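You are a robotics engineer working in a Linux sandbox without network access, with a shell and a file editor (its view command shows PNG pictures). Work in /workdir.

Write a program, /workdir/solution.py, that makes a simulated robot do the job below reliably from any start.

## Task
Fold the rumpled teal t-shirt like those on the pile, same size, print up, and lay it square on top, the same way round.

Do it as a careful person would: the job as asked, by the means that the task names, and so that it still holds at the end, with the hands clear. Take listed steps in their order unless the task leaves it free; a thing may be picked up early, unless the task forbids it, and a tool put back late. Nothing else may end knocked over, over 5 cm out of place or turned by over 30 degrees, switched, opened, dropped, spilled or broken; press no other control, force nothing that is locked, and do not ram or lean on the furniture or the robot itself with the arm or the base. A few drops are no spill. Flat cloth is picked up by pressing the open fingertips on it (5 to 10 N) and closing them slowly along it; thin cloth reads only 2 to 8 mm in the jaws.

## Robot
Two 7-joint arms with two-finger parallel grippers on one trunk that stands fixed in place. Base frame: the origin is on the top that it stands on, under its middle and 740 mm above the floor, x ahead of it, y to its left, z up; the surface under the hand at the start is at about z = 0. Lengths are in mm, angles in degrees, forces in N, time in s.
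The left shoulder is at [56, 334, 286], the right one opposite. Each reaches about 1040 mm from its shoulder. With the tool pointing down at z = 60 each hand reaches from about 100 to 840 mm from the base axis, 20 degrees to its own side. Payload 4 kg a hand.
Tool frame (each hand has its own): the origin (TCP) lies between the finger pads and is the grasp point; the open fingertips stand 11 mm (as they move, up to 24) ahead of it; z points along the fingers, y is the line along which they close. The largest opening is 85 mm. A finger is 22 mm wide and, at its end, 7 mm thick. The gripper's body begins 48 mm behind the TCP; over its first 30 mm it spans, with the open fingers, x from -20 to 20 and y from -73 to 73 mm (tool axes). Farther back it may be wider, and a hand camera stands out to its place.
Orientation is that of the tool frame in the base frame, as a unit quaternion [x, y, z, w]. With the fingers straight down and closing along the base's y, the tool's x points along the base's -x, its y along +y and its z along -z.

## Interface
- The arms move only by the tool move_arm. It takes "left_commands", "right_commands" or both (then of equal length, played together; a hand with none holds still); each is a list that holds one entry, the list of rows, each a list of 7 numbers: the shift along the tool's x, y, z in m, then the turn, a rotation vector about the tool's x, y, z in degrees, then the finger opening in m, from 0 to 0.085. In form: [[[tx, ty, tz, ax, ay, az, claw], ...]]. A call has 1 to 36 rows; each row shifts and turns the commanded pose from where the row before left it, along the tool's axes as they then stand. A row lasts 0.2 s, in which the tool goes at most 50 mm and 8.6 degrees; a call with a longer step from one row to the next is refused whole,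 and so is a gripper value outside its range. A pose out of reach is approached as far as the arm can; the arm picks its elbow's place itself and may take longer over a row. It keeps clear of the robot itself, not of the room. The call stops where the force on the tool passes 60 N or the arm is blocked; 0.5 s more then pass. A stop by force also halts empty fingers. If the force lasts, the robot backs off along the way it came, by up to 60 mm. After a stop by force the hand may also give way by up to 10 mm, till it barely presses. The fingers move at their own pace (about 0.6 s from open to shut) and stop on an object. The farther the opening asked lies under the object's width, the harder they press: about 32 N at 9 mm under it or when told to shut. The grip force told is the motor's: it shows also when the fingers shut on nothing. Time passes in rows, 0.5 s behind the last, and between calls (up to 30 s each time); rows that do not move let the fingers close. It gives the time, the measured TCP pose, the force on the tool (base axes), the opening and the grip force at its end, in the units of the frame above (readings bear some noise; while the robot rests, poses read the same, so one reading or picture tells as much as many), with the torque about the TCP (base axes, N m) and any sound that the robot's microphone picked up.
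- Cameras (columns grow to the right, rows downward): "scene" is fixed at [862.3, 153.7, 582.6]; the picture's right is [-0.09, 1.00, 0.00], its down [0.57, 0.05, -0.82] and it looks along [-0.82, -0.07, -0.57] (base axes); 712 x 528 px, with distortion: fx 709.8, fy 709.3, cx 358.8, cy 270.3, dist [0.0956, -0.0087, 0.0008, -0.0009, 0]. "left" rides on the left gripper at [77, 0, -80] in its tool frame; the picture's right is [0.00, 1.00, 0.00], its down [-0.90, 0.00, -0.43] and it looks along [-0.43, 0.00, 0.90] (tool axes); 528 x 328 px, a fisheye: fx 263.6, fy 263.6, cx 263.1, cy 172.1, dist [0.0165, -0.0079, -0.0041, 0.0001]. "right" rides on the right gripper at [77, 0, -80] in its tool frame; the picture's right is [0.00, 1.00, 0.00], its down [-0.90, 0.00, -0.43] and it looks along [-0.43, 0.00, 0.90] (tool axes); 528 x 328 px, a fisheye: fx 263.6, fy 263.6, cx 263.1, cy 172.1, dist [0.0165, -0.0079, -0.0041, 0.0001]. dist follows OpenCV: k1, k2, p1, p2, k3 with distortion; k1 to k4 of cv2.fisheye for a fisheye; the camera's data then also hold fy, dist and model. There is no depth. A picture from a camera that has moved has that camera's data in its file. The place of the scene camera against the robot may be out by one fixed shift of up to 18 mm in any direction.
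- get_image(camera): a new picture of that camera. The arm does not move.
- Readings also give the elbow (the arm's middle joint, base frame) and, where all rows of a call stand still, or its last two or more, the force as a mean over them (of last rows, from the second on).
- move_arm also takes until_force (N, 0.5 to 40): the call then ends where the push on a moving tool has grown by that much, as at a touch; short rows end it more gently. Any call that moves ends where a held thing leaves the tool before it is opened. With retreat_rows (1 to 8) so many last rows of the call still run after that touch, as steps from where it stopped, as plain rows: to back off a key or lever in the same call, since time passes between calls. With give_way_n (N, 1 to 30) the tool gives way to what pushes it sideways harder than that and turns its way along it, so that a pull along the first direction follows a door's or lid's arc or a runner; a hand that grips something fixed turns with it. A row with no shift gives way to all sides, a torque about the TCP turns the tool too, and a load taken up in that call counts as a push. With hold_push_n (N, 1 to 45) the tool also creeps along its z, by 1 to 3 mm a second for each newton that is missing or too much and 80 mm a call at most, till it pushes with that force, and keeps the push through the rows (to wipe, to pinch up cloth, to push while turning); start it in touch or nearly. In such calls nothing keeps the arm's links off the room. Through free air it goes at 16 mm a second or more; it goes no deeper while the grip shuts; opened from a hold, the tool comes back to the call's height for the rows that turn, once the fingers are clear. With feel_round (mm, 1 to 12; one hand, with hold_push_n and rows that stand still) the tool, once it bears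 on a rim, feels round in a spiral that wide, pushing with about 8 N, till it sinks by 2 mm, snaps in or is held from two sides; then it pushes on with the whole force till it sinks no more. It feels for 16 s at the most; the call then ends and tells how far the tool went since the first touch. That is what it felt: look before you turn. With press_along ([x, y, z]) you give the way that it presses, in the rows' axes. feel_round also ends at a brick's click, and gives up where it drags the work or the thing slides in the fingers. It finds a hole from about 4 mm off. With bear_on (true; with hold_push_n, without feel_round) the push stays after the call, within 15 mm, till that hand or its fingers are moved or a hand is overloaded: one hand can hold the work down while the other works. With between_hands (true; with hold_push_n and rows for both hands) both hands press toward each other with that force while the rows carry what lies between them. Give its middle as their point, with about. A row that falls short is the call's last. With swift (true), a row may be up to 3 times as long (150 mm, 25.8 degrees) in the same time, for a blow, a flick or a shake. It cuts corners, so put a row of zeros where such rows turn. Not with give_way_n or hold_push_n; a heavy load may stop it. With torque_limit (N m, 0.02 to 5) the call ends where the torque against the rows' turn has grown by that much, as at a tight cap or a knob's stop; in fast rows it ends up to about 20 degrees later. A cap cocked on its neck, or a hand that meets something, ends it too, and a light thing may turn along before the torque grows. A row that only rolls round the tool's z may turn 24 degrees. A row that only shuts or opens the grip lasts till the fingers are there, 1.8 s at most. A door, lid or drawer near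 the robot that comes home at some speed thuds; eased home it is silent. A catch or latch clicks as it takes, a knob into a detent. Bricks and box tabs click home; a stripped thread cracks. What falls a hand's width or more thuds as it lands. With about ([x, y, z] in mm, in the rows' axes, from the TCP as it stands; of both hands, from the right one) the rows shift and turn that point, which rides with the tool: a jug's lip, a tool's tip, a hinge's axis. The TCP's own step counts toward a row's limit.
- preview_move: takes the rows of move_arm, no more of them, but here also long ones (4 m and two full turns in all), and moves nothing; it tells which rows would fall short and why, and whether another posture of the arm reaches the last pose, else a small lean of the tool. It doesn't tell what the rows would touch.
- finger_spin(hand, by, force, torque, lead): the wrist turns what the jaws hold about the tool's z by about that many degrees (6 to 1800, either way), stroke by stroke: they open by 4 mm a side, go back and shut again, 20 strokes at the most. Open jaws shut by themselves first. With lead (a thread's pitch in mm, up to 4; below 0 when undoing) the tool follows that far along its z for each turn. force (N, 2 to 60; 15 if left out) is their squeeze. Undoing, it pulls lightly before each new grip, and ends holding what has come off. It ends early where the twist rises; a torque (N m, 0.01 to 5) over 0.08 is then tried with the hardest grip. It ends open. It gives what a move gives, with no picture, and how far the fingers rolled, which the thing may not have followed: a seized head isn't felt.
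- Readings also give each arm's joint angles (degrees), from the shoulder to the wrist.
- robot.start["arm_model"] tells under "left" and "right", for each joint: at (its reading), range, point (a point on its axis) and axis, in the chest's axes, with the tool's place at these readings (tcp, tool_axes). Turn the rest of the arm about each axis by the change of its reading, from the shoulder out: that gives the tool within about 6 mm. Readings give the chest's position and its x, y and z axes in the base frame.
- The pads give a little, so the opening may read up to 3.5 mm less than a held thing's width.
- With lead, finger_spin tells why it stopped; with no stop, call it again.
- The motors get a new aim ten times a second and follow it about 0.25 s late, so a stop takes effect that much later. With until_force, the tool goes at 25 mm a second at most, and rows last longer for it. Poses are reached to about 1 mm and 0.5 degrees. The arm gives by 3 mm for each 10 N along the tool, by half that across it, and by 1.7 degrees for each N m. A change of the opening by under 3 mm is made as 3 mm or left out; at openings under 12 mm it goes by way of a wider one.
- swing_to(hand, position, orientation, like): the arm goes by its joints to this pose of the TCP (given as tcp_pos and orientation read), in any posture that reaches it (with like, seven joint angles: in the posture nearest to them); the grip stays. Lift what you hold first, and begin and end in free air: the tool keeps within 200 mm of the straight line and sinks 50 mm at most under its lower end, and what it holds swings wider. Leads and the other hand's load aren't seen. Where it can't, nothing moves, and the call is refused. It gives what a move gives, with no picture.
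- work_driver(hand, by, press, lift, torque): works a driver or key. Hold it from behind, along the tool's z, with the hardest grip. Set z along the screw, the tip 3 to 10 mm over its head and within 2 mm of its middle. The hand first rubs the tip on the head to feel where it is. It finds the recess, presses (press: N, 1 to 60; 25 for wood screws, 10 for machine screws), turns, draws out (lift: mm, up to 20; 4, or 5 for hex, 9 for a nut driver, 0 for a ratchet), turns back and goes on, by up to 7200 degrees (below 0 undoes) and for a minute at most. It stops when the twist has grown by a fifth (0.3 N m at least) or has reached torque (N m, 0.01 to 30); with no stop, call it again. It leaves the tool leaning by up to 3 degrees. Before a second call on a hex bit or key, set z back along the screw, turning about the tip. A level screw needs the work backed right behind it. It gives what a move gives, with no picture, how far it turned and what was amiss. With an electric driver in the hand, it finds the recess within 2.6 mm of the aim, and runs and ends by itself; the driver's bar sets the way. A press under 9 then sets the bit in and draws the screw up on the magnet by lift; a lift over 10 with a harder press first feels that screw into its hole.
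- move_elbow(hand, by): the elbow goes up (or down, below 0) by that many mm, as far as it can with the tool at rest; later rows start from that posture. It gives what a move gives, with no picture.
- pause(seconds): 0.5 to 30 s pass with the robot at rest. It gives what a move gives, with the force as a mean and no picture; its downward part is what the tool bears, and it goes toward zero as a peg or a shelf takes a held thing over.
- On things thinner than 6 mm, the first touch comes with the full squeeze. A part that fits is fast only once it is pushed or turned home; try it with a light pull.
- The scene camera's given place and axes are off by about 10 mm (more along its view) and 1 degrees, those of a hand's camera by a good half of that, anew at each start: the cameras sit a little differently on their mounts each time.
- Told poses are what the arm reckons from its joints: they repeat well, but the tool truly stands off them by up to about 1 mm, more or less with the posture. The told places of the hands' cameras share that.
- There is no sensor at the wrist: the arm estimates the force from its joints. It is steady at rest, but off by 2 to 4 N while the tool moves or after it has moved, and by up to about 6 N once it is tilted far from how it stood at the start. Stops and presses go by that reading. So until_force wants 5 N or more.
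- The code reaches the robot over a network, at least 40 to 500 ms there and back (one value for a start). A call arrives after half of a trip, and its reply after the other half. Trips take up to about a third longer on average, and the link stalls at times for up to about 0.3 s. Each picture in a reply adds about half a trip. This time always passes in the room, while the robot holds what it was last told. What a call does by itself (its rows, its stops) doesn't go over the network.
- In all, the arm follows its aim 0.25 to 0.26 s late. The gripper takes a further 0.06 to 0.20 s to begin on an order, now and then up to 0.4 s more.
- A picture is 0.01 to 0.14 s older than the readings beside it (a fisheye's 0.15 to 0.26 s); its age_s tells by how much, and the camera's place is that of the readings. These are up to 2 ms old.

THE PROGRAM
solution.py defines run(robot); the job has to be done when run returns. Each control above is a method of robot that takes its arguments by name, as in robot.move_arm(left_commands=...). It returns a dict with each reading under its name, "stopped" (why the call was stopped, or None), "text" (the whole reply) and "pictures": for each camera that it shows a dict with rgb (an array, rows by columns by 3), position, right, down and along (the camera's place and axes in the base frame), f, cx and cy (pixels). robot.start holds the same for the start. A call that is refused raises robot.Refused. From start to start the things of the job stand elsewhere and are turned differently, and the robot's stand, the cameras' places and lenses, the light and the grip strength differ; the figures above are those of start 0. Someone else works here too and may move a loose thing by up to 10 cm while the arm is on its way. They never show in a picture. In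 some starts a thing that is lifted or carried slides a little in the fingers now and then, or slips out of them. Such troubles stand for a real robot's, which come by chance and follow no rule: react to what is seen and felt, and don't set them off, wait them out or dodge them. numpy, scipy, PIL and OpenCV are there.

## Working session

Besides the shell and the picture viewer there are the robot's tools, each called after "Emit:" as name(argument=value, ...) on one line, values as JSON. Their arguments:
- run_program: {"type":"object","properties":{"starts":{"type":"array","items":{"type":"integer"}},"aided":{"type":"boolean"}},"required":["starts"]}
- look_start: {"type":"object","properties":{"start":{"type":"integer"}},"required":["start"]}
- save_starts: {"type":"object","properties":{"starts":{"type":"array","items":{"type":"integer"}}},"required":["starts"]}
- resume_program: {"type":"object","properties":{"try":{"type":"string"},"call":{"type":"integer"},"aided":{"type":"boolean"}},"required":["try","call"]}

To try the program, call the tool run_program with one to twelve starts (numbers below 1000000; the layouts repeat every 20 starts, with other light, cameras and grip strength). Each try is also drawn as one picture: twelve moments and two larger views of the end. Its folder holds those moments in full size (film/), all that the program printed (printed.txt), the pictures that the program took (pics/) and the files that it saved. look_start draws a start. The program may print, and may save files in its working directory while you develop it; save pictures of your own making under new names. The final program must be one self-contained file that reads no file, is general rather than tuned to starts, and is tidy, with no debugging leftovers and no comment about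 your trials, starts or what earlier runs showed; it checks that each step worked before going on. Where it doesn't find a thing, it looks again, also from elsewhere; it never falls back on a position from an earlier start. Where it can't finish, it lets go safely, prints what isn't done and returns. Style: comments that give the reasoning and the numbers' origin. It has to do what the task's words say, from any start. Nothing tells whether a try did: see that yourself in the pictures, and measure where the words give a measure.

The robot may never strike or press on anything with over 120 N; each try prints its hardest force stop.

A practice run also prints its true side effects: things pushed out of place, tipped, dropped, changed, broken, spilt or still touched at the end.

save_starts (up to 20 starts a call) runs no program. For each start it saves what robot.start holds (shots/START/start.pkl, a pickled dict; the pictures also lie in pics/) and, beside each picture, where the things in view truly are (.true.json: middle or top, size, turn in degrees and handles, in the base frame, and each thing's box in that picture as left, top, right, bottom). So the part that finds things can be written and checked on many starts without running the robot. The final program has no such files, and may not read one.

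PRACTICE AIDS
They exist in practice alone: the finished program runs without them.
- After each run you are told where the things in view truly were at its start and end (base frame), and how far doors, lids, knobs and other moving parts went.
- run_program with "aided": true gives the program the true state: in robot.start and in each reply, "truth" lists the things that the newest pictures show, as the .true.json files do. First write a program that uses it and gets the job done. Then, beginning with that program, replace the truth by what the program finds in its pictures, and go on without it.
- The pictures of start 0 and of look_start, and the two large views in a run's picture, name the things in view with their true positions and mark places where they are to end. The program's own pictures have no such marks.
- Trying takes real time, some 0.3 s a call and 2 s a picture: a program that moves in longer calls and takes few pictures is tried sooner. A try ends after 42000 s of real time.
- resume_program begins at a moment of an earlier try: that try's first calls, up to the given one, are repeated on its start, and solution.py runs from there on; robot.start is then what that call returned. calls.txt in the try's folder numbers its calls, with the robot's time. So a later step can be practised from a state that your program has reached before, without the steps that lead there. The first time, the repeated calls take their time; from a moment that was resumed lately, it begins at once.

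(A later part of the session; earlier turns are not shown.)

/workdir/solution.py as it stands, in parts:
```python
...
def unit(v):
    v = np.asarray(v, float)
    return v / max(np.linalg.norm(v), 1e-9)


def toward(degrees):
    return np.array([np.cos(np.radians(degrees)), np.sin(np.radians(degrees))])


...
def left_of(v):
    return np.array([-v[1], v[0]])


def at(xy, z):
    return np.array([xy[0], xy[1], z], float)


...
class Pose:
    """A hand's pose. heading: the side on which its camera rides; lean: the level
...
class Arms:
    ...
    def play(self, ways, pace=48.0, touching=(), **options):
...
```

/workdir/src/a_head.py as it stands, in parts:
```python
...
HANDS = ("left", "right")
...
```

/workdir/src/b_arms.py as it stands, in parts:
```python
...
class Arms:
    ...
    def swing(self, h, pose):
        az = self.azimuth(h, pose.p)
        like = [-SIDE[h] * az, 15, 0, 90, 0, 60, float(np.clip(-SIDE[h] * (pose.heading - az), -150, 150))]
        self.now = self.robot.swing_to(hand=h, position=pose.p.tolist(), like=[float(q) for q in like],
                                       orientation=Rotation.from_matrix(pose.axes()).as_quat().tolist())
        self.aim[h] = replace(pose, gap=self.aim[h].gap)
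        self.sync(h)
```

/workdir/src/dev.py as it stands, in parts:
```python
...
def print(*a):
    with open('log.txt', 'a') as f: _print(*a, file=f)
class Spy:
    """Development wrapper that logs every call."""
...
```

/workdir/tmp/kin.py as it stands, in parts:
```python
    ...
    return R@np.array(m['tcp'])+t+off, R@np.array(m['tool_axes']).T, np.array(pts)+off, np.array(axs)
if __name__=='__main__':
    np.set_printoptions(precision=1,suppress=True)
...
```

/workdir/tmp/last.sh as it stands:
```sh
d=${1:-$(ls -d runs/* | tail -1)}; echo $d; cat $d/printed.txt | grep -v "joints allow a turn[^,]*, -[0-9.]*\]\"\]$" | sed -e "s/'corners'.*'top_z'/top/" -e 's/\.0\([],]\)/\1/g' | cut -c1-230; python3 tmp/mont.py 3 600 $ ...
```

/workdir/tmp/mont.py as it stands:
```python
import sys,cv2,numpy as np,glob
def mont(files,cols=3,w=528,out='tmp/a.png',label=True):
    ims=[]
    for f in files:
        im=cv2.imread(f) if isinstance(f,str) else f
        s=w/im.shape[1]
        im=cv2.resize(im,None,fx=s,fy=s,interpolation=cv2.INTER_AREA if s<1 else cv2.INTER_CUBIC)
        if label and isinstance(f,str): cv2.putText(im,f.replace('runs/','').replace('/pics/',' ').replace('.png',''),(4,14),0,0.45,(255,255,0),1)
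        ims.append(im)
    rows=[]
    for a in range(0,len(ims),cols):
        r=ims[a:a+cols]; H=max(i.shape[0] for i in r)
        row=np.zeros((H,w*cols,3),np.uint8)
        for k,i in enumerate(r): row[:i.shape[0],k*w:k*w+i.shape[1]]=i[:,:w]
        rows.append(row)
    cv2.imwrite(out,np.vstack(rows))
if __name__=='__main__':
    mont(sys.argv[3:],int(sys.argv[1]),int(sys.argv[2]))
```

View /workdir/tmp/a.png

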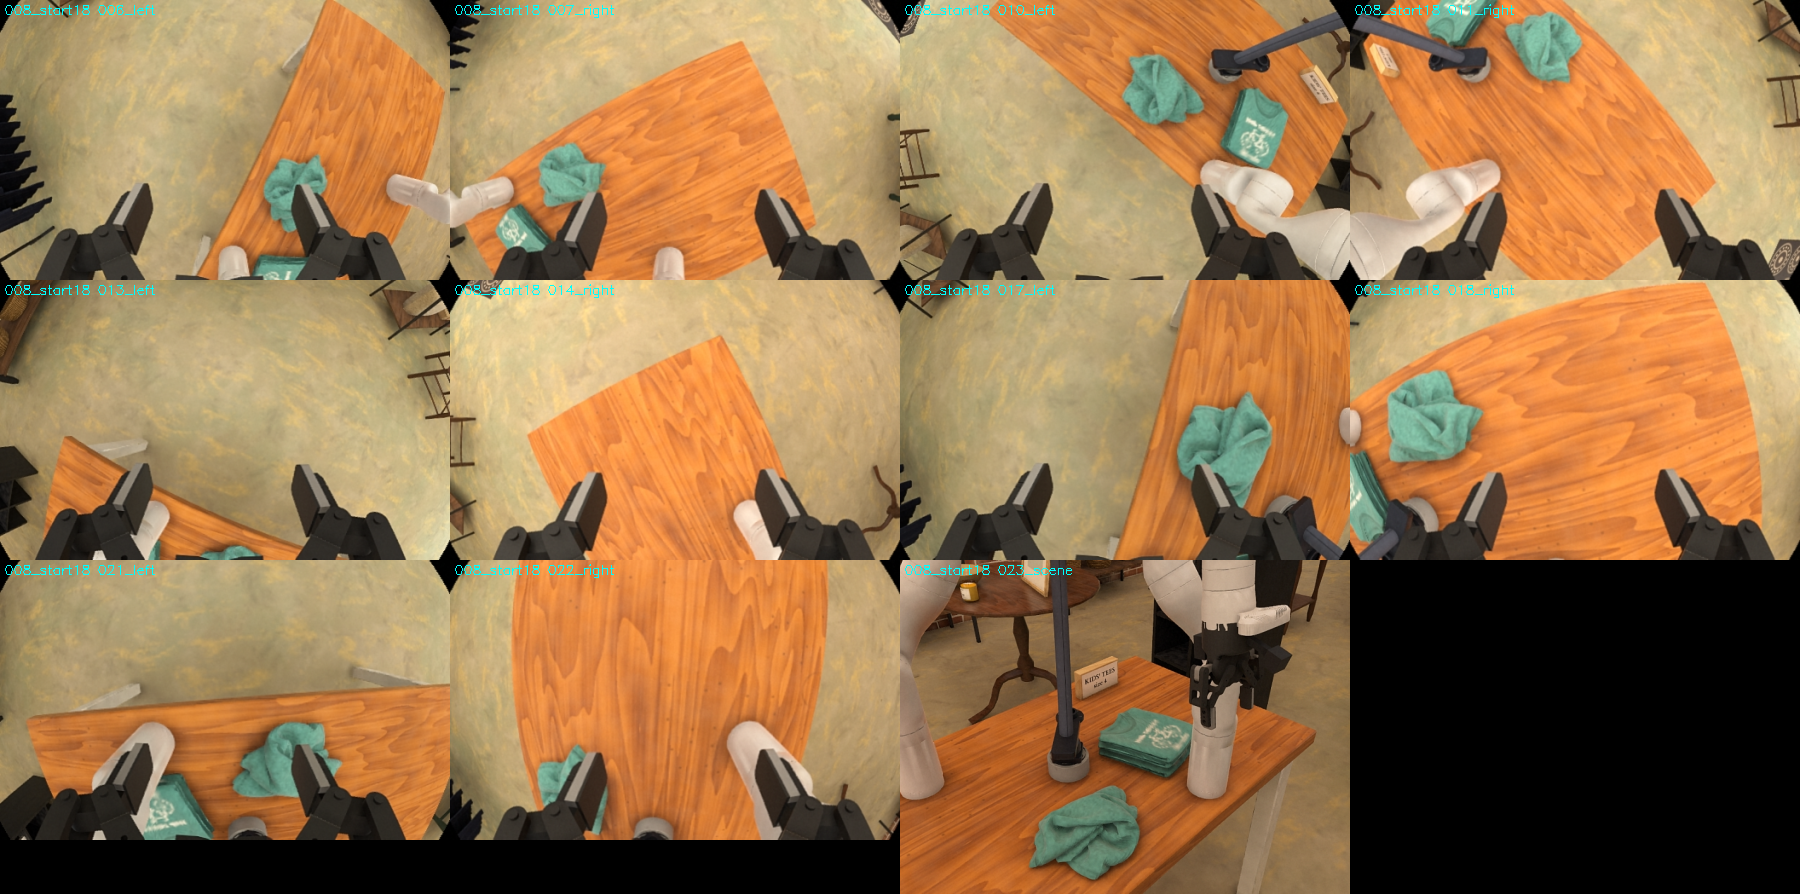

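```bash
cd /workdir; cat > src/c_views.py <<'EOF'


# ---------------------------------------------------------------- pictures

class Grid:
    """A map of the table top: columns run along x, rows along y."""

    def __init__(self, low, high, step):
        self.low, self.step = np.array(low, float), step
        xs, ys = (np.arange(a, b, step) for a, b in zip(low, high))
        self.xy = np.stack(np.meshgrid(xs, ys), -1)
        self.shape = self.xy.shape[:2]

    def place(self, cells):
        return self.low + np.asarray(cells, float) * self.step

    def cell(self, xy):
        return (np.asarray(xy, float) - self.low) / self.step

    def read(self, image, xy):
        c = self.cell(xy)
        return ndimage.map_coordinates(image, [c[..., 1].ravel(), c[..., 0].ravel()], order=1,
                                       mode="nearest").reshape(c.shape[:-1])

    def paint(self, polygon):
        mask = np.zeros(self.shape, np.uint8)
        cv2.fillPoly(mask, [np.round(self.cell(polygon) * 16).astype(np.int32)], 1, shift=4)
        return mask > 0

    def depth(self, mask):
        """Distance to the mask's border in mm, below zero outside it."""
        inner, outer = (cv2.distanceTransform(m.astype(np.uint8), cv2.DIST_L2, cv2.DIST_MASK_PRECISE)
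                        for m in (mask, ~mask))
        return np.where(mask, inner - 0.5, 0.5 - outer) * self.step


class View:
    """A picture from a hand's fisheye. mount: that camera's true shift (mm) and turn
    (degrees) against its told place, in its own axes."""

    def __init__(self, hand, picture, mount):
        self.hand, self.picture, self.mount = hand, picture, mount

    def frame(self, mount=None):
        mount = self.mount if mount is None else mount
        axes = np.column_stack([self.picture[k] for k in ("right", "down", "along")])
        return self.picture["position"] + axes @ mount[:3], axes @ Rotation.from_rotvec(mount[3:], degrees=True).as_matrix()

    def pixels(self, points):
        origin, axes = self.frame()
        pic, local = self.picture, (points - origin) @ axes
        radius = np.hypot(local[..., 0], local[..., 1]) + 1e-9
        angle = np.arctan2(radius, local[..., 2])
        scale = angle * np.polyval([*pic["dist"][::-1], 1], angle ** 2) / radius
        u, v = pic["cx"] + pic["f"] * scale * local[..., 0], pic["cy"] + pic["fy"] * scale * local[..., 1]
        height, width = pic["rgb"].shape[:2]
        # Past 1.05 rad the lens's rim darkens the picture.
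        return u, v, (angle < 1.05) & (u > 1) & (u < width - 2) & (v > 1) & (v < height - 2)

    def flatten(self, grid, z=0.0):
        """The picture as it lies on the level z, and which cells it shows."""
        u, v, shown = self.pixels(np.dstack([grid.xy, np.full(grid.shape, z)]))
        rgb = cv2.remap(self.picture["rgb"].astype(np.float32), u.astype(np.float32), v.astype(np.float32), cv2.INTER_LINEAR)
        return rgb, shown

    def rays(self, points):
        """Directions to base-frame points, in the camera's axes."""
        origin, axes = self.frame()
        return (points - origin) @ axes

    def land(self, rays, z=0.0, mount=None):
        origin, axes = self.frame(mount)
        way = rays @ axes.T
        return origin[:2] + way[..., :2] * ((z - origin[2]) / way[..., 2:])


def greenness(rgb):
    """About +0.2 on the teal cloth, -0.25 on the wood and 0 on all that is grey, in any light."""
    return (rgb[..., 1] - rgb[..., 0]) / (rgb.sum(-1) + 30)


def is_wood(rgb):
    return (greenness(rgb) < -0.11) & (rgb[..., 0] > 70) & (rgb[..., 2] < 0.5 * rgb[..., 0])


def is_cloth(rgb):
    return (greenness(rgb) > 0.06) & (rgb[..., 2] > 1.05 * rgb[..., 0]) & (rgb[..., 1] > 25)


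def disc(radius):
    return cv2.getStructuringElement(cv2.MORPH_ELLIPSE, (2 * radius + 1, 2 * radius + 1))


def grow(mask, cells):
    """The mask grown by so many cells, or shrunk if that is below zero."""
    change = cv2.dilate if cells > 0 else cv2.erode
    return change(mask.astype(np.uint8), disc(abs(int(cells)))) > 0


def patches(mask):
    """The mask's connected parts, largest first."""
    count, labels, stats, _ = cv2.connectedComponentsWithStats(mask.astype(np.uint8), connectivity=4)
    return [labels == k for k in sorted(range(1, count), key=lambda k: -stats[k, cv2.CC_STAT_AREA])[:12]]


def grain_matches(views, grid):
    """Pairs of spots of wood grain that two views share: (view, view, place, place, weight)."""
    half, slack = 14, 10
    grains, clear = [], []
    for view in views:
        rgb, shown = view.flatten(grid)
        light = np.log(rgb[..., 1] + 10)
        grains.append(cv2.GaussianBlur(light, (0, 0), 1.0) - cv2.GaussianBlur(light, (0, 0), 5))
        near = np.linalg.norm(grid.xy - view.frame()[0][:2], axis=-1) < view.frame()[0][2]
        whole = grow(grow(is_wood(rgb), 1), -1) & shown & near
        clear.append(cv2.erode(whole.astype(np.uint8), np.ones((2 * half + 13,) * 2), borderValue=0) > 0)
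    edge = half + slack
    for a, b in itertools.combinations(range(len(views)), 2):
        spots = np.argwhere((clear[a] & clear[b])[edge:-edge:20, edge:-edge:20]) * 20 + edge
        for r, c in spots[::1 + len(spots) // 60]:
            score = cv2.matchTemplate(grains[b][r - edge:r + edge + 1, c - edge:c + edge + 1],
                                      grains[a][r - half:r + half + 1, c - half:c + half + 1], cv2.TM_CCOEFF_NORMED)
            _, best, _, (i, j) = cv2.minMaxLoc(score)
            if best < 0.7 or not (0 < i < 2 * slack and 0 < j < 2 * slack):
                continue
            # Along the grain the peak is flat, so its curvature weighs each direction.
            s = score[j - 1:j + 2, i - 1:i + 2].astype(float)
            cross = (s[2, 2] + s[0, 0] - s[0, 2] - s[2, 0]) / 4
            curve = -np.array([[s[1, 0] - 2 * s[1, 1] + s[1, 2], cross], [cross, s[0, 1] - 2 * s[1, 1] + s[2, 1]]])
            if np.linalg.eigvalsh(curve)[0] > 0.004:
                shift = np.linalg.solve(curve, [(s[1, 2] - s[1, 0]) / 2, (s[2, 1] - s[0, 1]) / 2]) + (i - slack, j - slack)
                yield a, b, grid.place((c, r)), grid.place(np.add((c, r), shift)), np.linalg.cholesky(curve / 0.1).T


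def calibrate(views, mounts, grid):
    """Find how the hand cameras truly sit, so that all views agree on the wood's grain."""
    found = list(grain_matches(views, grid))
    if len(found) < 30:
        return None
    first, second, here, there, weight = (np.array(part) for part in zip(*found))
    sights = [(k, which, pick, views[k].rays(np.column_stack([spots[pick], np.zeros(pick.sum())])))
              for which, (index, spots) in enumerate(((first, here), (second, there)))
              for k in range(len(views)) for pick in [index == k] if pick.any()]
    # The mounts are said to be off by some 6 mm and 0.6 degrees.
    spread = np.tile([4, 4, 4, 0.4, 0.4, 0.4], 2)

    def misfit(x):
        landed = np.zeros((2, len(found), 2))
        for k, which, pick, rays in sights:
            landed[which, pick] = views[k].land(rays, mount=x.reshape(2, 6)[HANDS.index(views[k].hand)])
        return np.concatenate([np.einsum("nij,nj->ni", weight, landed[0] - landed[1]).ravel(), x / spread])

    best = optimize.least_squares(misfit, np.concatenate([mounts[h] for h in HANDS]), loss="soft_l1", x_scale=spread)
    for h, mount in zip(HANDS, best.x.reshape(2, 6)):
        mounts[h][:] = mount
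    return float(np.median(np.abs(best.fun)))
EOF
cat > tmp/load.py <<'EOF'
import glob, json, os, sys, pickle, cv2, numpy as np
def source(*extra):
    ns={'__name__':'sol'}; import types; m=types.ModuleType('sol'); sys.modules['sol']=m
    txt=''.join(open(f).read() for f in sorted(glob.glob('/workdir/src/[a-y]_*.py')))
    exec(compile(txt,'sol_all','exec'),m.__dict__); open('/workdir/tmp/sol_all.py','w').write(txt)
    return m
def pic(f):
    p=json.load(open(f[:-4]+'.json')); p={k:(np.array(v) if isinstance(v,list) else v) for k,v in p.items()}
    p['rgb']=cv2.imread(f)[...,::-1].copy(); return p
def hand_pics(d):
    return [(f.split('_')[-1][:-4],pic(f),f) for f in sorted(glob.glob(d+'/pics/*.png')) if 'scene' not in f and '000_' not in f]
def survey_dir(i): return f'/workdir/runs/{"007" if i<12 else "008"}_start{i}'
def north(im): return np.ascontiguousarray(np.swapaxes(im,0,1)[::-1,::-1])
EOF
cat > tmp/t1.py <<'EOF'
import sys; sys.path.insert(0,'tmp')
from load import *; import time
S=source(); np.set_printoptions(precision=2,suppress=True)
grid=S.Grid((-200,-700),(900,700),2.)
for i in range(0,20,2):
    P=hand_pics(survey_dir(i)); out=[]
    for sub in (range(10),[0,1,2,3,6,7],[2,3,4,5,8,9]):
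        mounts={h:np.zeros(6) for h in S.HANDS}
        views=[S.View(P[k][0],P[k][1],mounts[P[k][0]]) for k in sub]
        t=time.time(); r=S.calibrate(views,mounts,grid); r2=S.calibrate(views,mounts,grid); n=len(list(S.grain_matches(views,grid)))
        print(i,n,r and round(r,2),r2 and round(r2,2),mounts['left'],mounts['right'],round(time.time()-t,1))
EOF
python3 tmp/t1.py
```

```text
0 1250 0.33 0.31 [-0.22 -9.11  3.89 -0.35  0.14 -0.16] [-0.5   0.48 -6.66 -0.19 -0.13 -0.65] 2.8
0 585 0.29 0.28 [ -0.81 -10.2    3.48  -0.4    0.13  -0.06] [-1.56 -0.07 -7.46 -0.24 -0.05 -0.55] 1.5
0 335 0.25 0.21 [ 2.82 -6.25  3.75 -0.08 -0.14 -0.17] [-0.86  1.66 -6.95 -0.07 -0.09 -0.65] 1.2
2 1078 0.35 0.34 [ 5.43  0.35 -2.47 -0.69 -0.28 -0.14] [-4.53 -0.67  2.31  0.46 -0.25 -0.38] 2.5
2 484 0.29 0.3 [ 6.33  0.38 -1.84 -0.71 -0.31 -0.25] [-3.57 -0.28  3.47  0.49 -0.31 -0.47] 1.4
2 293 0.28 0.22 [ 4.97 -0.43 -3.38 -0.83 -0.21 -0.14] [-1.95 -1.65  1.49  0.42 -0.47 -0.38] 1.1
4 1123 0.31 0.21 [ 1.69  1.94 -8.9   0.66  0.29 -0.49] [ 0.06  1.78 12.86 -0.41  0.43  0.01] 2.6
4 468 0.29 0.19 [ 2.74  1.8  -9.21  0.67  0.2  -0.52] [ 0.79  2.72 13.35 -0.34  0.39 -0.  ] 1.4
4 311 0.26 0.2 [ 0.86  3.27 -9.3   0.75  0.36 -0.44] [ 1.7   1.78 12.45 -0.42  0.26  0.03] 1.1
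6 787 0.22 0.16 [ 0.49  1.67 -1.1  -0.28  0.29 -0.15] [ 0.86  4.66 -4.21 -0.18 -0.02 -0.19] 2.1
6 337 0.23 0.15 [ 1.56  1.58 -1.6  -0.28  0.2  -0.17] [ 1.77  5.33 -4.6  -0.14 -0.04 -0.19] 1.1
6 252 0.18 0.15 [ 0.27  2.25 -1.19 -0.23  0.31 -0.14] [ 0.23  5.08 -4.52 -0.13  0.06 -0.15] 1.0
8 1012 0.32 0.22 [-3.02  5.52  9.53 -0.41  0.15  0.21] [ 1.85  5.41 -7.46  0.05 -0.2  -0.72] 2.3
8 452 0.28 0.2 [-4.01  5.3   9.64 -0.44  0.24  0.12] [ 2.44  5.96 -7.3   0.07 -0.21 -0.79] 1.2
8 274 0.25 0.17 [-2.88  6.01  9.1  -0.38  0.13  0.24] [ 3.7   5.63 -7.53  0.07 -0.35 -0.71] 1.1
10 1168 0.37 0.3 [ -2.58  -3.62 -11.93  -0.46  -0.41  -0.01] [ 0.82  0.34  0.31 -0.29 -0.58 -0.4 ] 2.6
10 525 0.34 0.25 [ -2.62  -3.85 -12.42  -0.47  -0.41  -0.05] [ 1.38  1.07  0.15 -0.25 -0.58 -0.43] 1.3
10 308 0.35 0.26 [ -2.78  -2.68 -12.26  -0.38  -0.39   0.01] [ 2.4   0.69  0.33 -0.24 -0.67 -0.4 ] 1.1
12 1370 0.37 0.27 [-2.83  0.79 11.99  0.27  0.29  0.14] [-0.54 -1.94 -0.34 -0.06 -0.33 -0.37] 2.9
12 643 0.25 0.18 [-1.6   0.79 12.22  0.33  0.17  0.27] [-1.16 -2.56 -0.48 -0.1  -0.29 -0.27] 1.5
12 330 0.29 0.21 [-5.06  1.5  11.97  0.4   0.54  0.17] [ 0.36 -1.97 -0.35 -0.08 -0.44 -0.38] 1.1
14 1000 0.34 0.26 [5.25 0.59 0.65 0.01 0.64 0.41] [ 2.55 -0.61 -2.42 -0.01 -0.3  -0.06] 2.3
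14 444 0.23 0.17 [6.8  0.   0.34 0.02 0.5  0.42] [ 3.24  0.24 -2.36  0.03 -0.3  -0.04] 1.2
14 277 0.2 0.21 [ 4.93  2.17 -0.1   0.12  0.65  0.44] [ 3.79 -0.41 -2.45  0.01 -0.39  0.  ] 1.1
16 1017 0.39 0.31 [-0.49 -2.96 -1.19  0.02  0.21  0.76] [-1.42 10.42  4.44 -0.05 -0.23  0.32] 2.3
16 471 0.27 0.2 [ 0.72 -3.06 -1.63  0.09  0.1   0.93] [-1.82 10.66  3.96 -0.03 -0.19  0.46] 1.2
16 288 0.35 0.32 [-0.55 -1.98 -1.23  0.12  0.22  0.68] [-2.25 10.44  4.79 -0.03 -0.11  0.34] 1.1
18 1102 0.27 0.19 [  1.87   2.   -11.98   0.22  -0.14  -0.42] [-2.2  -1.72 -1.61 -0.37 -0.36  0.94] 2.4
18 583 0.22 0.15 [  1.65   2.58 -12.1    0.26  -0.13  -0.42] [-2.97 -1.77 -1.66 -0.38 -0.29  0.94] 1.3
18 248 0.23 0.19 [  2.15   1.13 -12.39   0.14  -0.15  -0.43] [-1.94 -1.22 -1.42 -0.32 -0.39  0.95] 1.1
```

```bash
cd /workdir; cat > tmp/t2.py <<'EOF'
import sys; sys.path.insert(0,'tmp')
from load import *; import time
S=source(); np.set_printoptions(precision=1,suppress=True)
cg=S.Grid((-200,-700),(900,700),2.)
g=S.Grid((-700,-1100),(1200,1100),4.)
ims=[];data={}
for i in range(20):
    P=hand_pics(survey_dir(i))
    mounts={h:np.zeros(6) for h in S.HANDS}
    views=[S.View(p[0],p[1],mounts[p[0]]) for p in P]
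    S.calibrate(views,mounts,cg);S.calibrate(views,mounts,cg)
    wood=np.zeros(g.shape);cloth=np.zeros(g.shape);seen=np.zeros(g.shape)
    for v in views:
        rgb,sh=v.flatten(g); wood+=S.is_wood(rgb)&sh; cloth+=S.is_cloth(rgb)&sh; seen+=sh
    im=np.dstack([np.clip(cloth*60,0,255),np.clip(wood*40,0,255),(wood>0)*150]).astype(np.uint8)
    free=S.patches(S.grow(S.grow(wood>0,-2),2))[0]
    rect=cv2.minAreaRect(g.xy[free].astype(np.float32)); print(i,np.array(rect[0]),np.array(rect[1]),round(rect[2],1))
    cv2.polylines(im,[g.cell(cv2.boxPoints(rect)).astype(np.int32)],True,(255,255,255),1)
    im=north(im); cv2.putText(im,str(i),(5,35),0,1.2,(0,255,255),2)
    ims.append(cv2.resize(im,None,fx=.7,fy=.7,interpolation=cv2.INTER_AREA)); data[i]=dict(mounts=mounts)
pickle.dump(data,open('tmp/mounts.pkl','wb'))
cv2.imwrite('tmp/a.png',np.vstack([np.hstack(ims[r*5:r*5+5]) for r in range(4)]))
EOF
python3 tmp/t2.py
```

```text
0 [198. 102.] [1404.  700.] 90.0
1 [217.5 206.5] [1408.5  714.5] 45.1
2 [ 198. -200.] [1392.  692.] 90.0
3 [215.4  69. ] [1403.4  709.5] 45.2
4 [288. 142.] [1405.7  709.9] 45.0
5 [250.4 104.2] [1405.5  709.5] 45.2
6 [257. 177.] [1405.7  712.8] 45.0
7 [320.4 176.9] [1404.3  711.6] 45.4
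8 [288.3 214.6] [1416.4  715.2] 45.8
9 [255.8 173.8] [1402.4  710. ] 45.2
10 [286. 140.] [1400.1  709.9] 45.0
11 [283.4 216.3] [1415.9  729.6] 46.1
12 [359. 213.] [1402.9  709.9] 45.0
13 [ 198. -192.] [1408.  700.] 90.0
14 [254.3 176.1] [1407.3  709.5] 45.3
15 [78.3 65.8] [1401.9  716.8] 45.4
16 [217. 139.] [1402.9  715.6] 45.0
17 [247.3  55.3] [ 700.2 1407.8] 0.4
18 [ 73. -67.] [ 721.2 1414.2] 45.0
19 [322.1 173.1] [1395.1  703.2] 45.4
```

View /workdir/tmp/a.png

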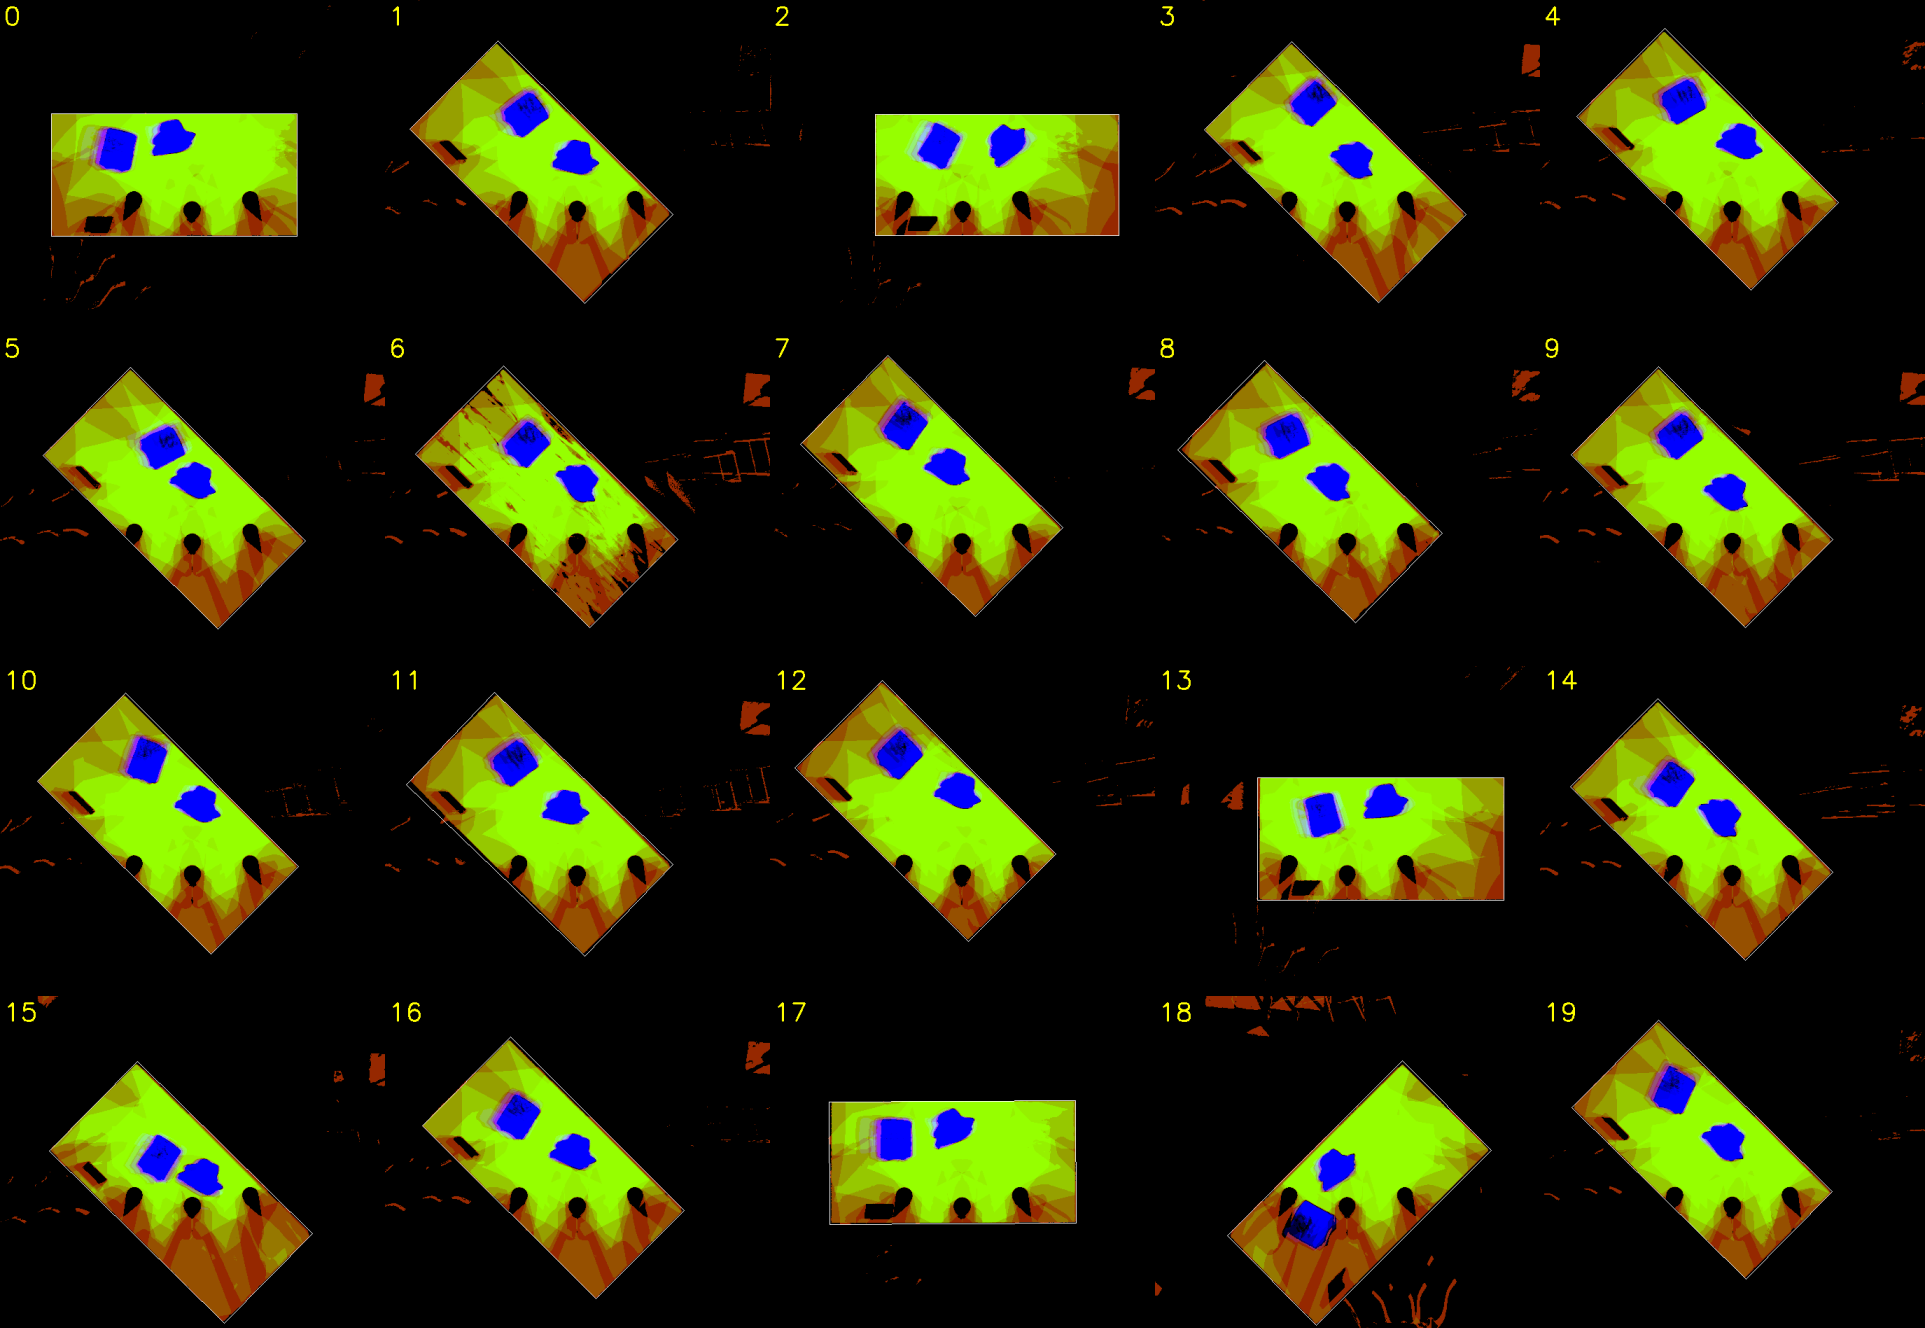

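```bash
cd /workdir; cat > src/b_reach.py <<'EOF'


# ---------------------------------------------------------------- reach

# From the arm model: shoulder height, upper arm, forearm, and wrist to TCP.
SHOULDER_Z, UPPER_ARM, FOREARM, HAND = 286.0, 421.0, 314.0, 310.0


def pointing(lean):
    angle = np.radians(np.linalg.norm(lean, axis=-1, keepdims=True))
    return np.concatenate([np.radians(lean) * np.sinc(angle / np.pi), -np.cos(angle)], -1)


def posture(foot, p, lean):
    """Elbow and wrist for a TCP at p, with the elbow up, and by how much (mm or
    degrees) that overtaxes the arm. Takes arrays."""
    shoulder, fingers = at(foot, SHOULDER_Z), pointing(lean)
    wrist = p - HAND * fingers
    span = wrist - shoulder
    length = np.linalg.norm(span, axis=-1, keepdims=True)
    radius = np.linalg.norm(span[..., :2], axis=-1, keepdims=True) + 1e-6
    ahead = np.clip((length ** 2 + UPPER_ARM ** 2 - FOREARM ** 2) / (2 * length), 0, UPPER_ARM)
    up = np.concatenate([-span[..., :2] / radius * span[..., 2:], radius], -1) / length
    elbow = shoulder + span / length * ahead + up * np.sqrt(UPPER_ARM ** 2 - ahead ** 2)
    bend = np.degrees(np.arccos(np.clip(((wrist - elbow) * fingers).sum(-1) / FOREARM, -1, 1)))
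    # The elbow's range gives 244 to 735 mm, the wrist bends 117 degrees; all with a margin.
    over = np.maximum.reduce([258 - length[..., 0], length[..., 0] - 716, 3 * (bend - 110), 130 - radius[..., 0]])
    return elbow, wrist, np.maximum(over, 0)


def reach(foot, p, heading, gap, in_plane=False):
    """The most upright pose at p that the arm can take. in_plane keeps the two fingertips level."""
    if in_plane:
        leans = np.arange(-40, 41, 2.0)[:, None] * toward(heading)
    else:
        leans = np.arange(-40, 76, 2.0)[:, None] * unit(p[:2] - foot)
    over = posture(foot, p, leans)[2]
    return Pose(np.array(p, float), heading, leans[np.argmin(np.linalg.norm(leans, axis=1) + 10 * over)], gap)
EOF
cat > dev/util.py <<'EOF'
def R(arms,h,p,head,gap,plane=False):
    return reach(arms.foot[h],np.array(p,float),head,gap,plane)
def begin(robot,shut=()):
    robot=Spy(robot); arms=Arms(robot)
    for h in shut: arms.aim[h].gap=0.
    return robot,arms
def pinch2(arms,poses,z=25.5,gap=30):
    arms.play({h:[replace(p,p=at(p.p,110),gap=gap),replace(p,p=at(p.p,45),gap=gap)] for h,p in poses.items()},pace=90)
    arms.play({h:[replace(p,p=at(p.p,z),gap=gap)]*2+[replace(p,p=at(p.p,z+0.2*k),gap=gap*(1-k/4)) for k in range(1,5)] for h,p in poses.items()},touching=HANDS)
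EOF
cat > dev/e6.py <<'EOF'
def run(robot):
    robot,arms=begin(robot)
    H=np.array([137,-233.]);S=np.array([450,-79.]); u=unit(S-H)
    P={'right':R(arms,'right',at(H+u*14+left_of(u)*8,25),26,30,True),'left':R(arms,'left',at(S-u*12+left_of(u)*6,25),26-180,30,True)}
    P['left'].heading=26.
    print(P)
    arms.play({'right':[R(arms,'right',(220,-260,250),26,30)],'left':[R(arms,'left',(420,50,300),10,30)]},pace=90)
    pinch2(arms,P)
    for h in HANDS: robot.get_image(camera=h)
    W=[((170,-225,120),(460,-100,150),20),((190,-250,400),(490,-250,490),0)]
    arms.play({'right':[R(arms,'right',a,hd,0) for a,b,hd in W],'left':[R(arms,'left',b,hd,0) for a,b,hd in W]})
    robot.get_image(camera='scene')
    W=[((170,-200,340),(475,-200,430)),((140,-50,170),(450,-20,230)),((135,100,40),(440,190,45))]
    arms.play({'right':[R(arms,'right',a,0,0) for a,b in W],'left':[R(arms,'left',b,0,0) for a,b in W]})
    arms.play({h:[replace(arms.aim[h],gap=30),replace(arms.aim[h],gap=30,p=arms.aim[h].p+[0,0,100])] for h in HANDS})
    arms.play({'left':[R(arms,'left',(380,300,400),-20,85)],'right':[Pose(np.array([290,-90,470.]),0,np.array([25.,0]),85)]},pace=90)
    robot.get_image(camera='scene');robot.get_image(camera='right')
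EOF
cat > tmp/mk.sh <<'EOF'
cat src/[a-y]_*.py src/dev.py dev/util.py "$@" > solution.py; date
EOF
cat > tmp/last.sh <<'EOF'
d=${1:-$(ls -d runs/* | tail -1)}; echo $d; cut -c1-260 $d/log.txt; python3 tmp/mont.py 3 600 $(ls $d/pics/*.png | grep -v 000_)
EOF
bash tmp/mk.sh dev/e6.py
```

```text
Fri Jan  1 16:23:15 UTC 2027
```

Emit:
resume_program(try="006_start0", call=19, aided=true)

```text
start 0: the program ran to its end; ended at 75 s after 12 calls; force stops 0; side effects: none; picture: runs/009_start0/film.png
truly, at the start (base frame, mm): toddler t-shirt middle [400.0, 119.0, 26.0], its own corners (two of the hem, then the upper outer ends) [[383.0, 126.0, 1.0], [413.0, 67.0, 1.0], [432.0, 29.0, 5.0], [339.0, 196.0, 1.0]], the middle of its top edge [393.0, 4.0, 1.0], 24% lying open; folded toddler t-shirt middle [341.0, 417.0, 52.0], turned 77.0 degrees; folded toddler t-shirt middle [332.0, 427.0, 31.0], turned 78.0 degrees; folded toddler t-shirt middle [337.0, 419.0, 10.0], turned 76.0 degrees
truly, at the end (base frame, mm): toddler t-shirt middle [344.0, -30.0, 4.0], its own corners (two of the hem, then the upper outer ends) [[134.0, -160.0, 2.0], [123.0, 110.0, 5.0], [438.0, 210.0, 14.0], [460.0, -192.0, 1.0]], the middle of its top edge [538.0, -29.0, 2.0], 91% lying open; folded toddler t-shirt middle [341.0, 417.0, 52.0], turned 77.0 degrees; folded toddler t-shirt middle [332.0, 427.0, 31.0], turned 78.0 degrees; folded toddler t-shirt middle [337.0, 419.0, 10.0], turned 76.0 degrees
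```

```bash
cd /workdir; tail -3 runs/006_start0/calls.txt; bash tmp/last.sh
```

```text
17 50.5 s move_arm
18 50.7 s get_image
19 51.1 s get_image
runs/009_start0
{'right': Pose(p=array([ 146.030089  , -219.64120167,   25.        ]), heading=26, lean=array([-21.57105711, -10.52090752]), gap=30), 'left': Pose(p=array([436.58386778, -78.91399915,  25.        ]), heading=26.0, lean=array([-0., -0.]), gap=30)}
  #1 move_arm t=54.2 real=720 | l [422,51,301] F[1,0,-2] w30.1/0 q[43,21,8,82,-3,77,-45] | r [221,-260,250] F[-2,1,2] w30.4/0 q[8,-15,-11,130,-3,65,8]
  #2 move_arm t=56.6 real=728 | l [436,-79,44] F[2,1,0] w30.1/0 q[52,49,8,82,-8,50,-67] | r [145,-220,45] F[0,1,3] w30.4/0 q[27,34,-16,141,5,29,-21]
  #3 move_arm t=60.1 real=761 | l [436,-79,26] F[2,0,1] w3.5/30 q[52,51,8,82,-8,48,-67] | r [147,-219,28] F[0,2,7] w1.9/27 q[28,38,-15,141,6,26,-22]
  #4 image left {"own_corners":[[242,-83,7],[133,-226,10],[448,-73,10],[195,179,5]],"neck":[341,152,2],"lies_open":0.7,"top_z":33.0}
  #5 image right {"own_corners":[[242,-83,7],[133,-226,10],[448,-73,10],[195,179,5]],"neck":[341,152,2],"lies_open":0.7,"top_z":33.0}
  #6 move_arm t=63.9 real=795 | l [490,-250,488] F[2,-1,-2] w3.2/29 q[54,36,4,33,-3,76,-52] | r [190,-249,400] F[-1,-1,0] w1.9/26 q[21,-22,-6,106,-2,97,-26]
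  #7 image scene {"own_corners":[[198,-242,101],[183,-249,379],[508,-256,482],[492,-239,1]],"neck":[568,-310,233],"lies_open":0.13,"top_z":482.0}
  #8 move_arm t=68.7 real=839 | l [441,188,45] F[1,-1,-1] w3.2/30 q[22,36,3,114,-4,30,-16] | r [136,102,42] F[0,0,2] w1.9/27 q[64,42,-24,107,27,37,-105]
  #9 move_arm t=71.4 real=853 | l [441,187,143] F[1,0,0] w30.4/0 q[23,25,4,109,-3,46,-18] | r [136,102,141] F[-1,-1,0] w30.1/0 q[59,32,-31,102,21,52,-99]
  #10 move_arm t=73.9 real=855 | l [381,300,400] F[1,0,0] w85.1/0 q[11,1,6,88,0,91,15] | r [288,-90,471] F[-3,0,1] w85.1/0 q[39,-7,-24,88,19,87,-62]
  #11 image scene {"own_corners":[[134,-160,2],[123,110,5],[438,210,14],[460,-192,1]],"neck":[538,-29,2],"lies_open":0.91,"top_z":24.0}
  #12 image right {"own_corners":[[134,-160,2],[123,110,5],[438,210,14],[460,-192,1]],"neck":[538,-29,2],"lies_open":0.91,"top_z":24.0}
```

View /workdir/tmp/a.png

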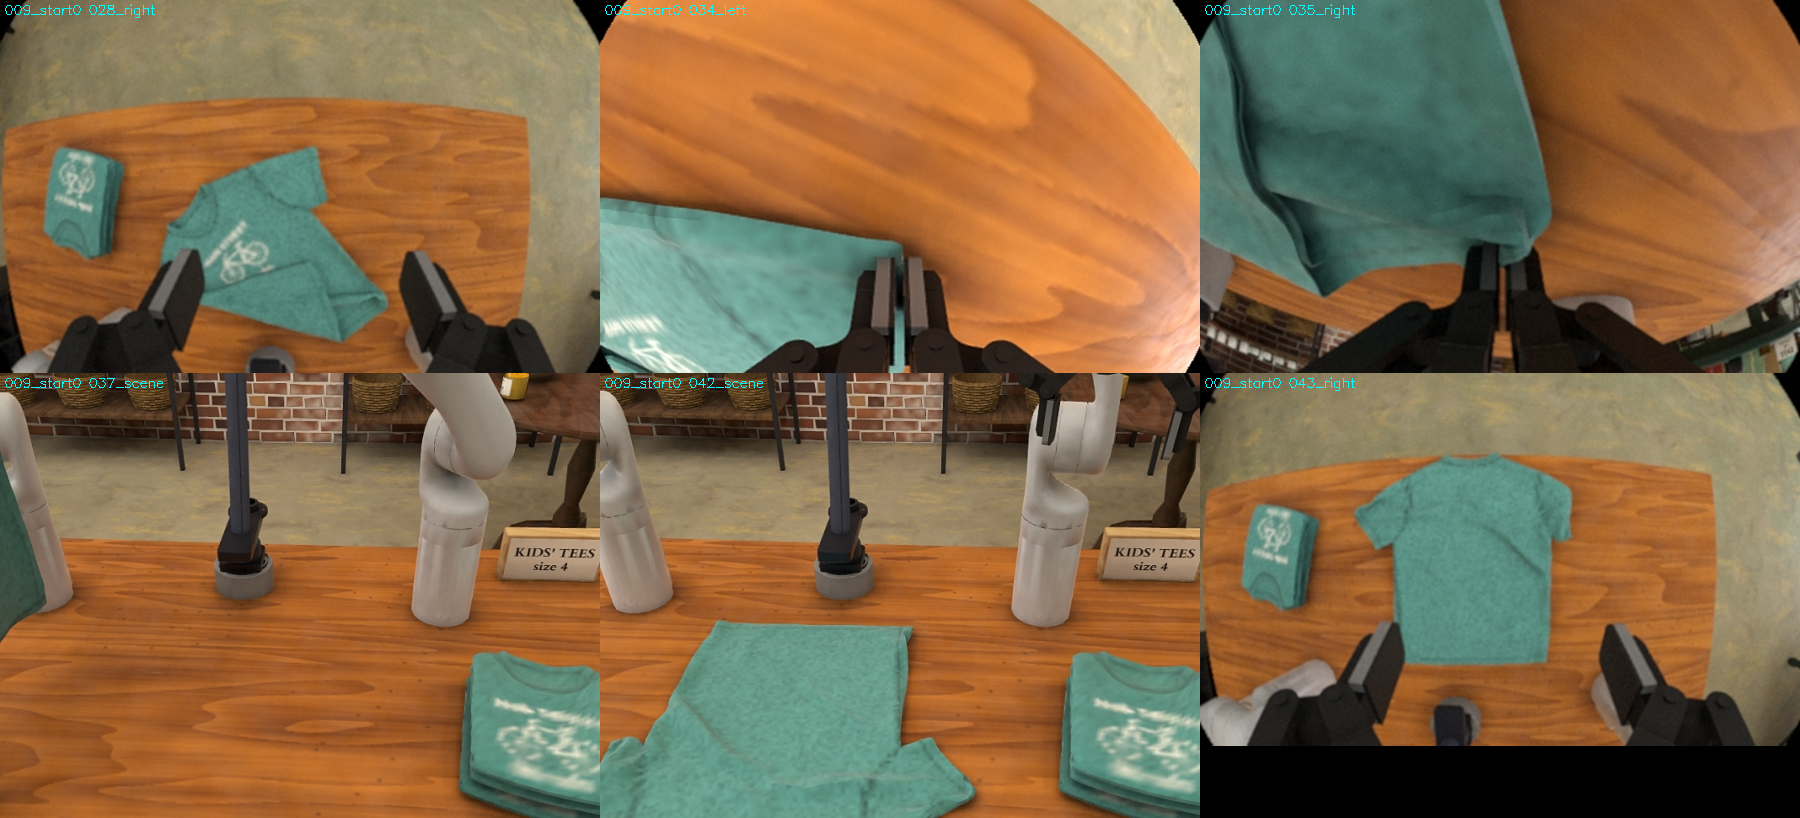

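```bash
cd /workdir; cat > tmp/t3.py <<'EOF'
import sys; sys.path.insert(0,'tmp')
from load import *
S=source()
M=pickle.load(open('tmp/mounts.pkl','rb'))[0]['mounts']
h,p,f=hand_pics('runs/009_start0')[-1]
g=S.Grid((50,-350),(620,560),0.8)
rgb,sh=S.View(h,p,M[h]).flatten(g,3)
im=rgb[...,::-1].astype(np.uint8).copy()
for q in [[134,-160],[123,110],[438,210],[460,-192],[538,-29]]: cv2.circle(im,tuple(g.cell(q).astype(int)),4,(0,0,255),1)
for x in range(100,620,100): cv2.line(im,tuple(g.cell((x,-350)).astype(int)),tuple(g.cell((x,-330)).astype(int)),(255,255,255),1)
for y in range(-300,560,100): cv2.line(im,tuple(g.cell((50,y)).astype(int)),tuple(g.cell((70,y)).astype(int)),(255,255,255),1)
cv2.imwrite('tmp/b.png',north(im))
EOF
python3 tmp/t3.py
```

```text
(no output)
```

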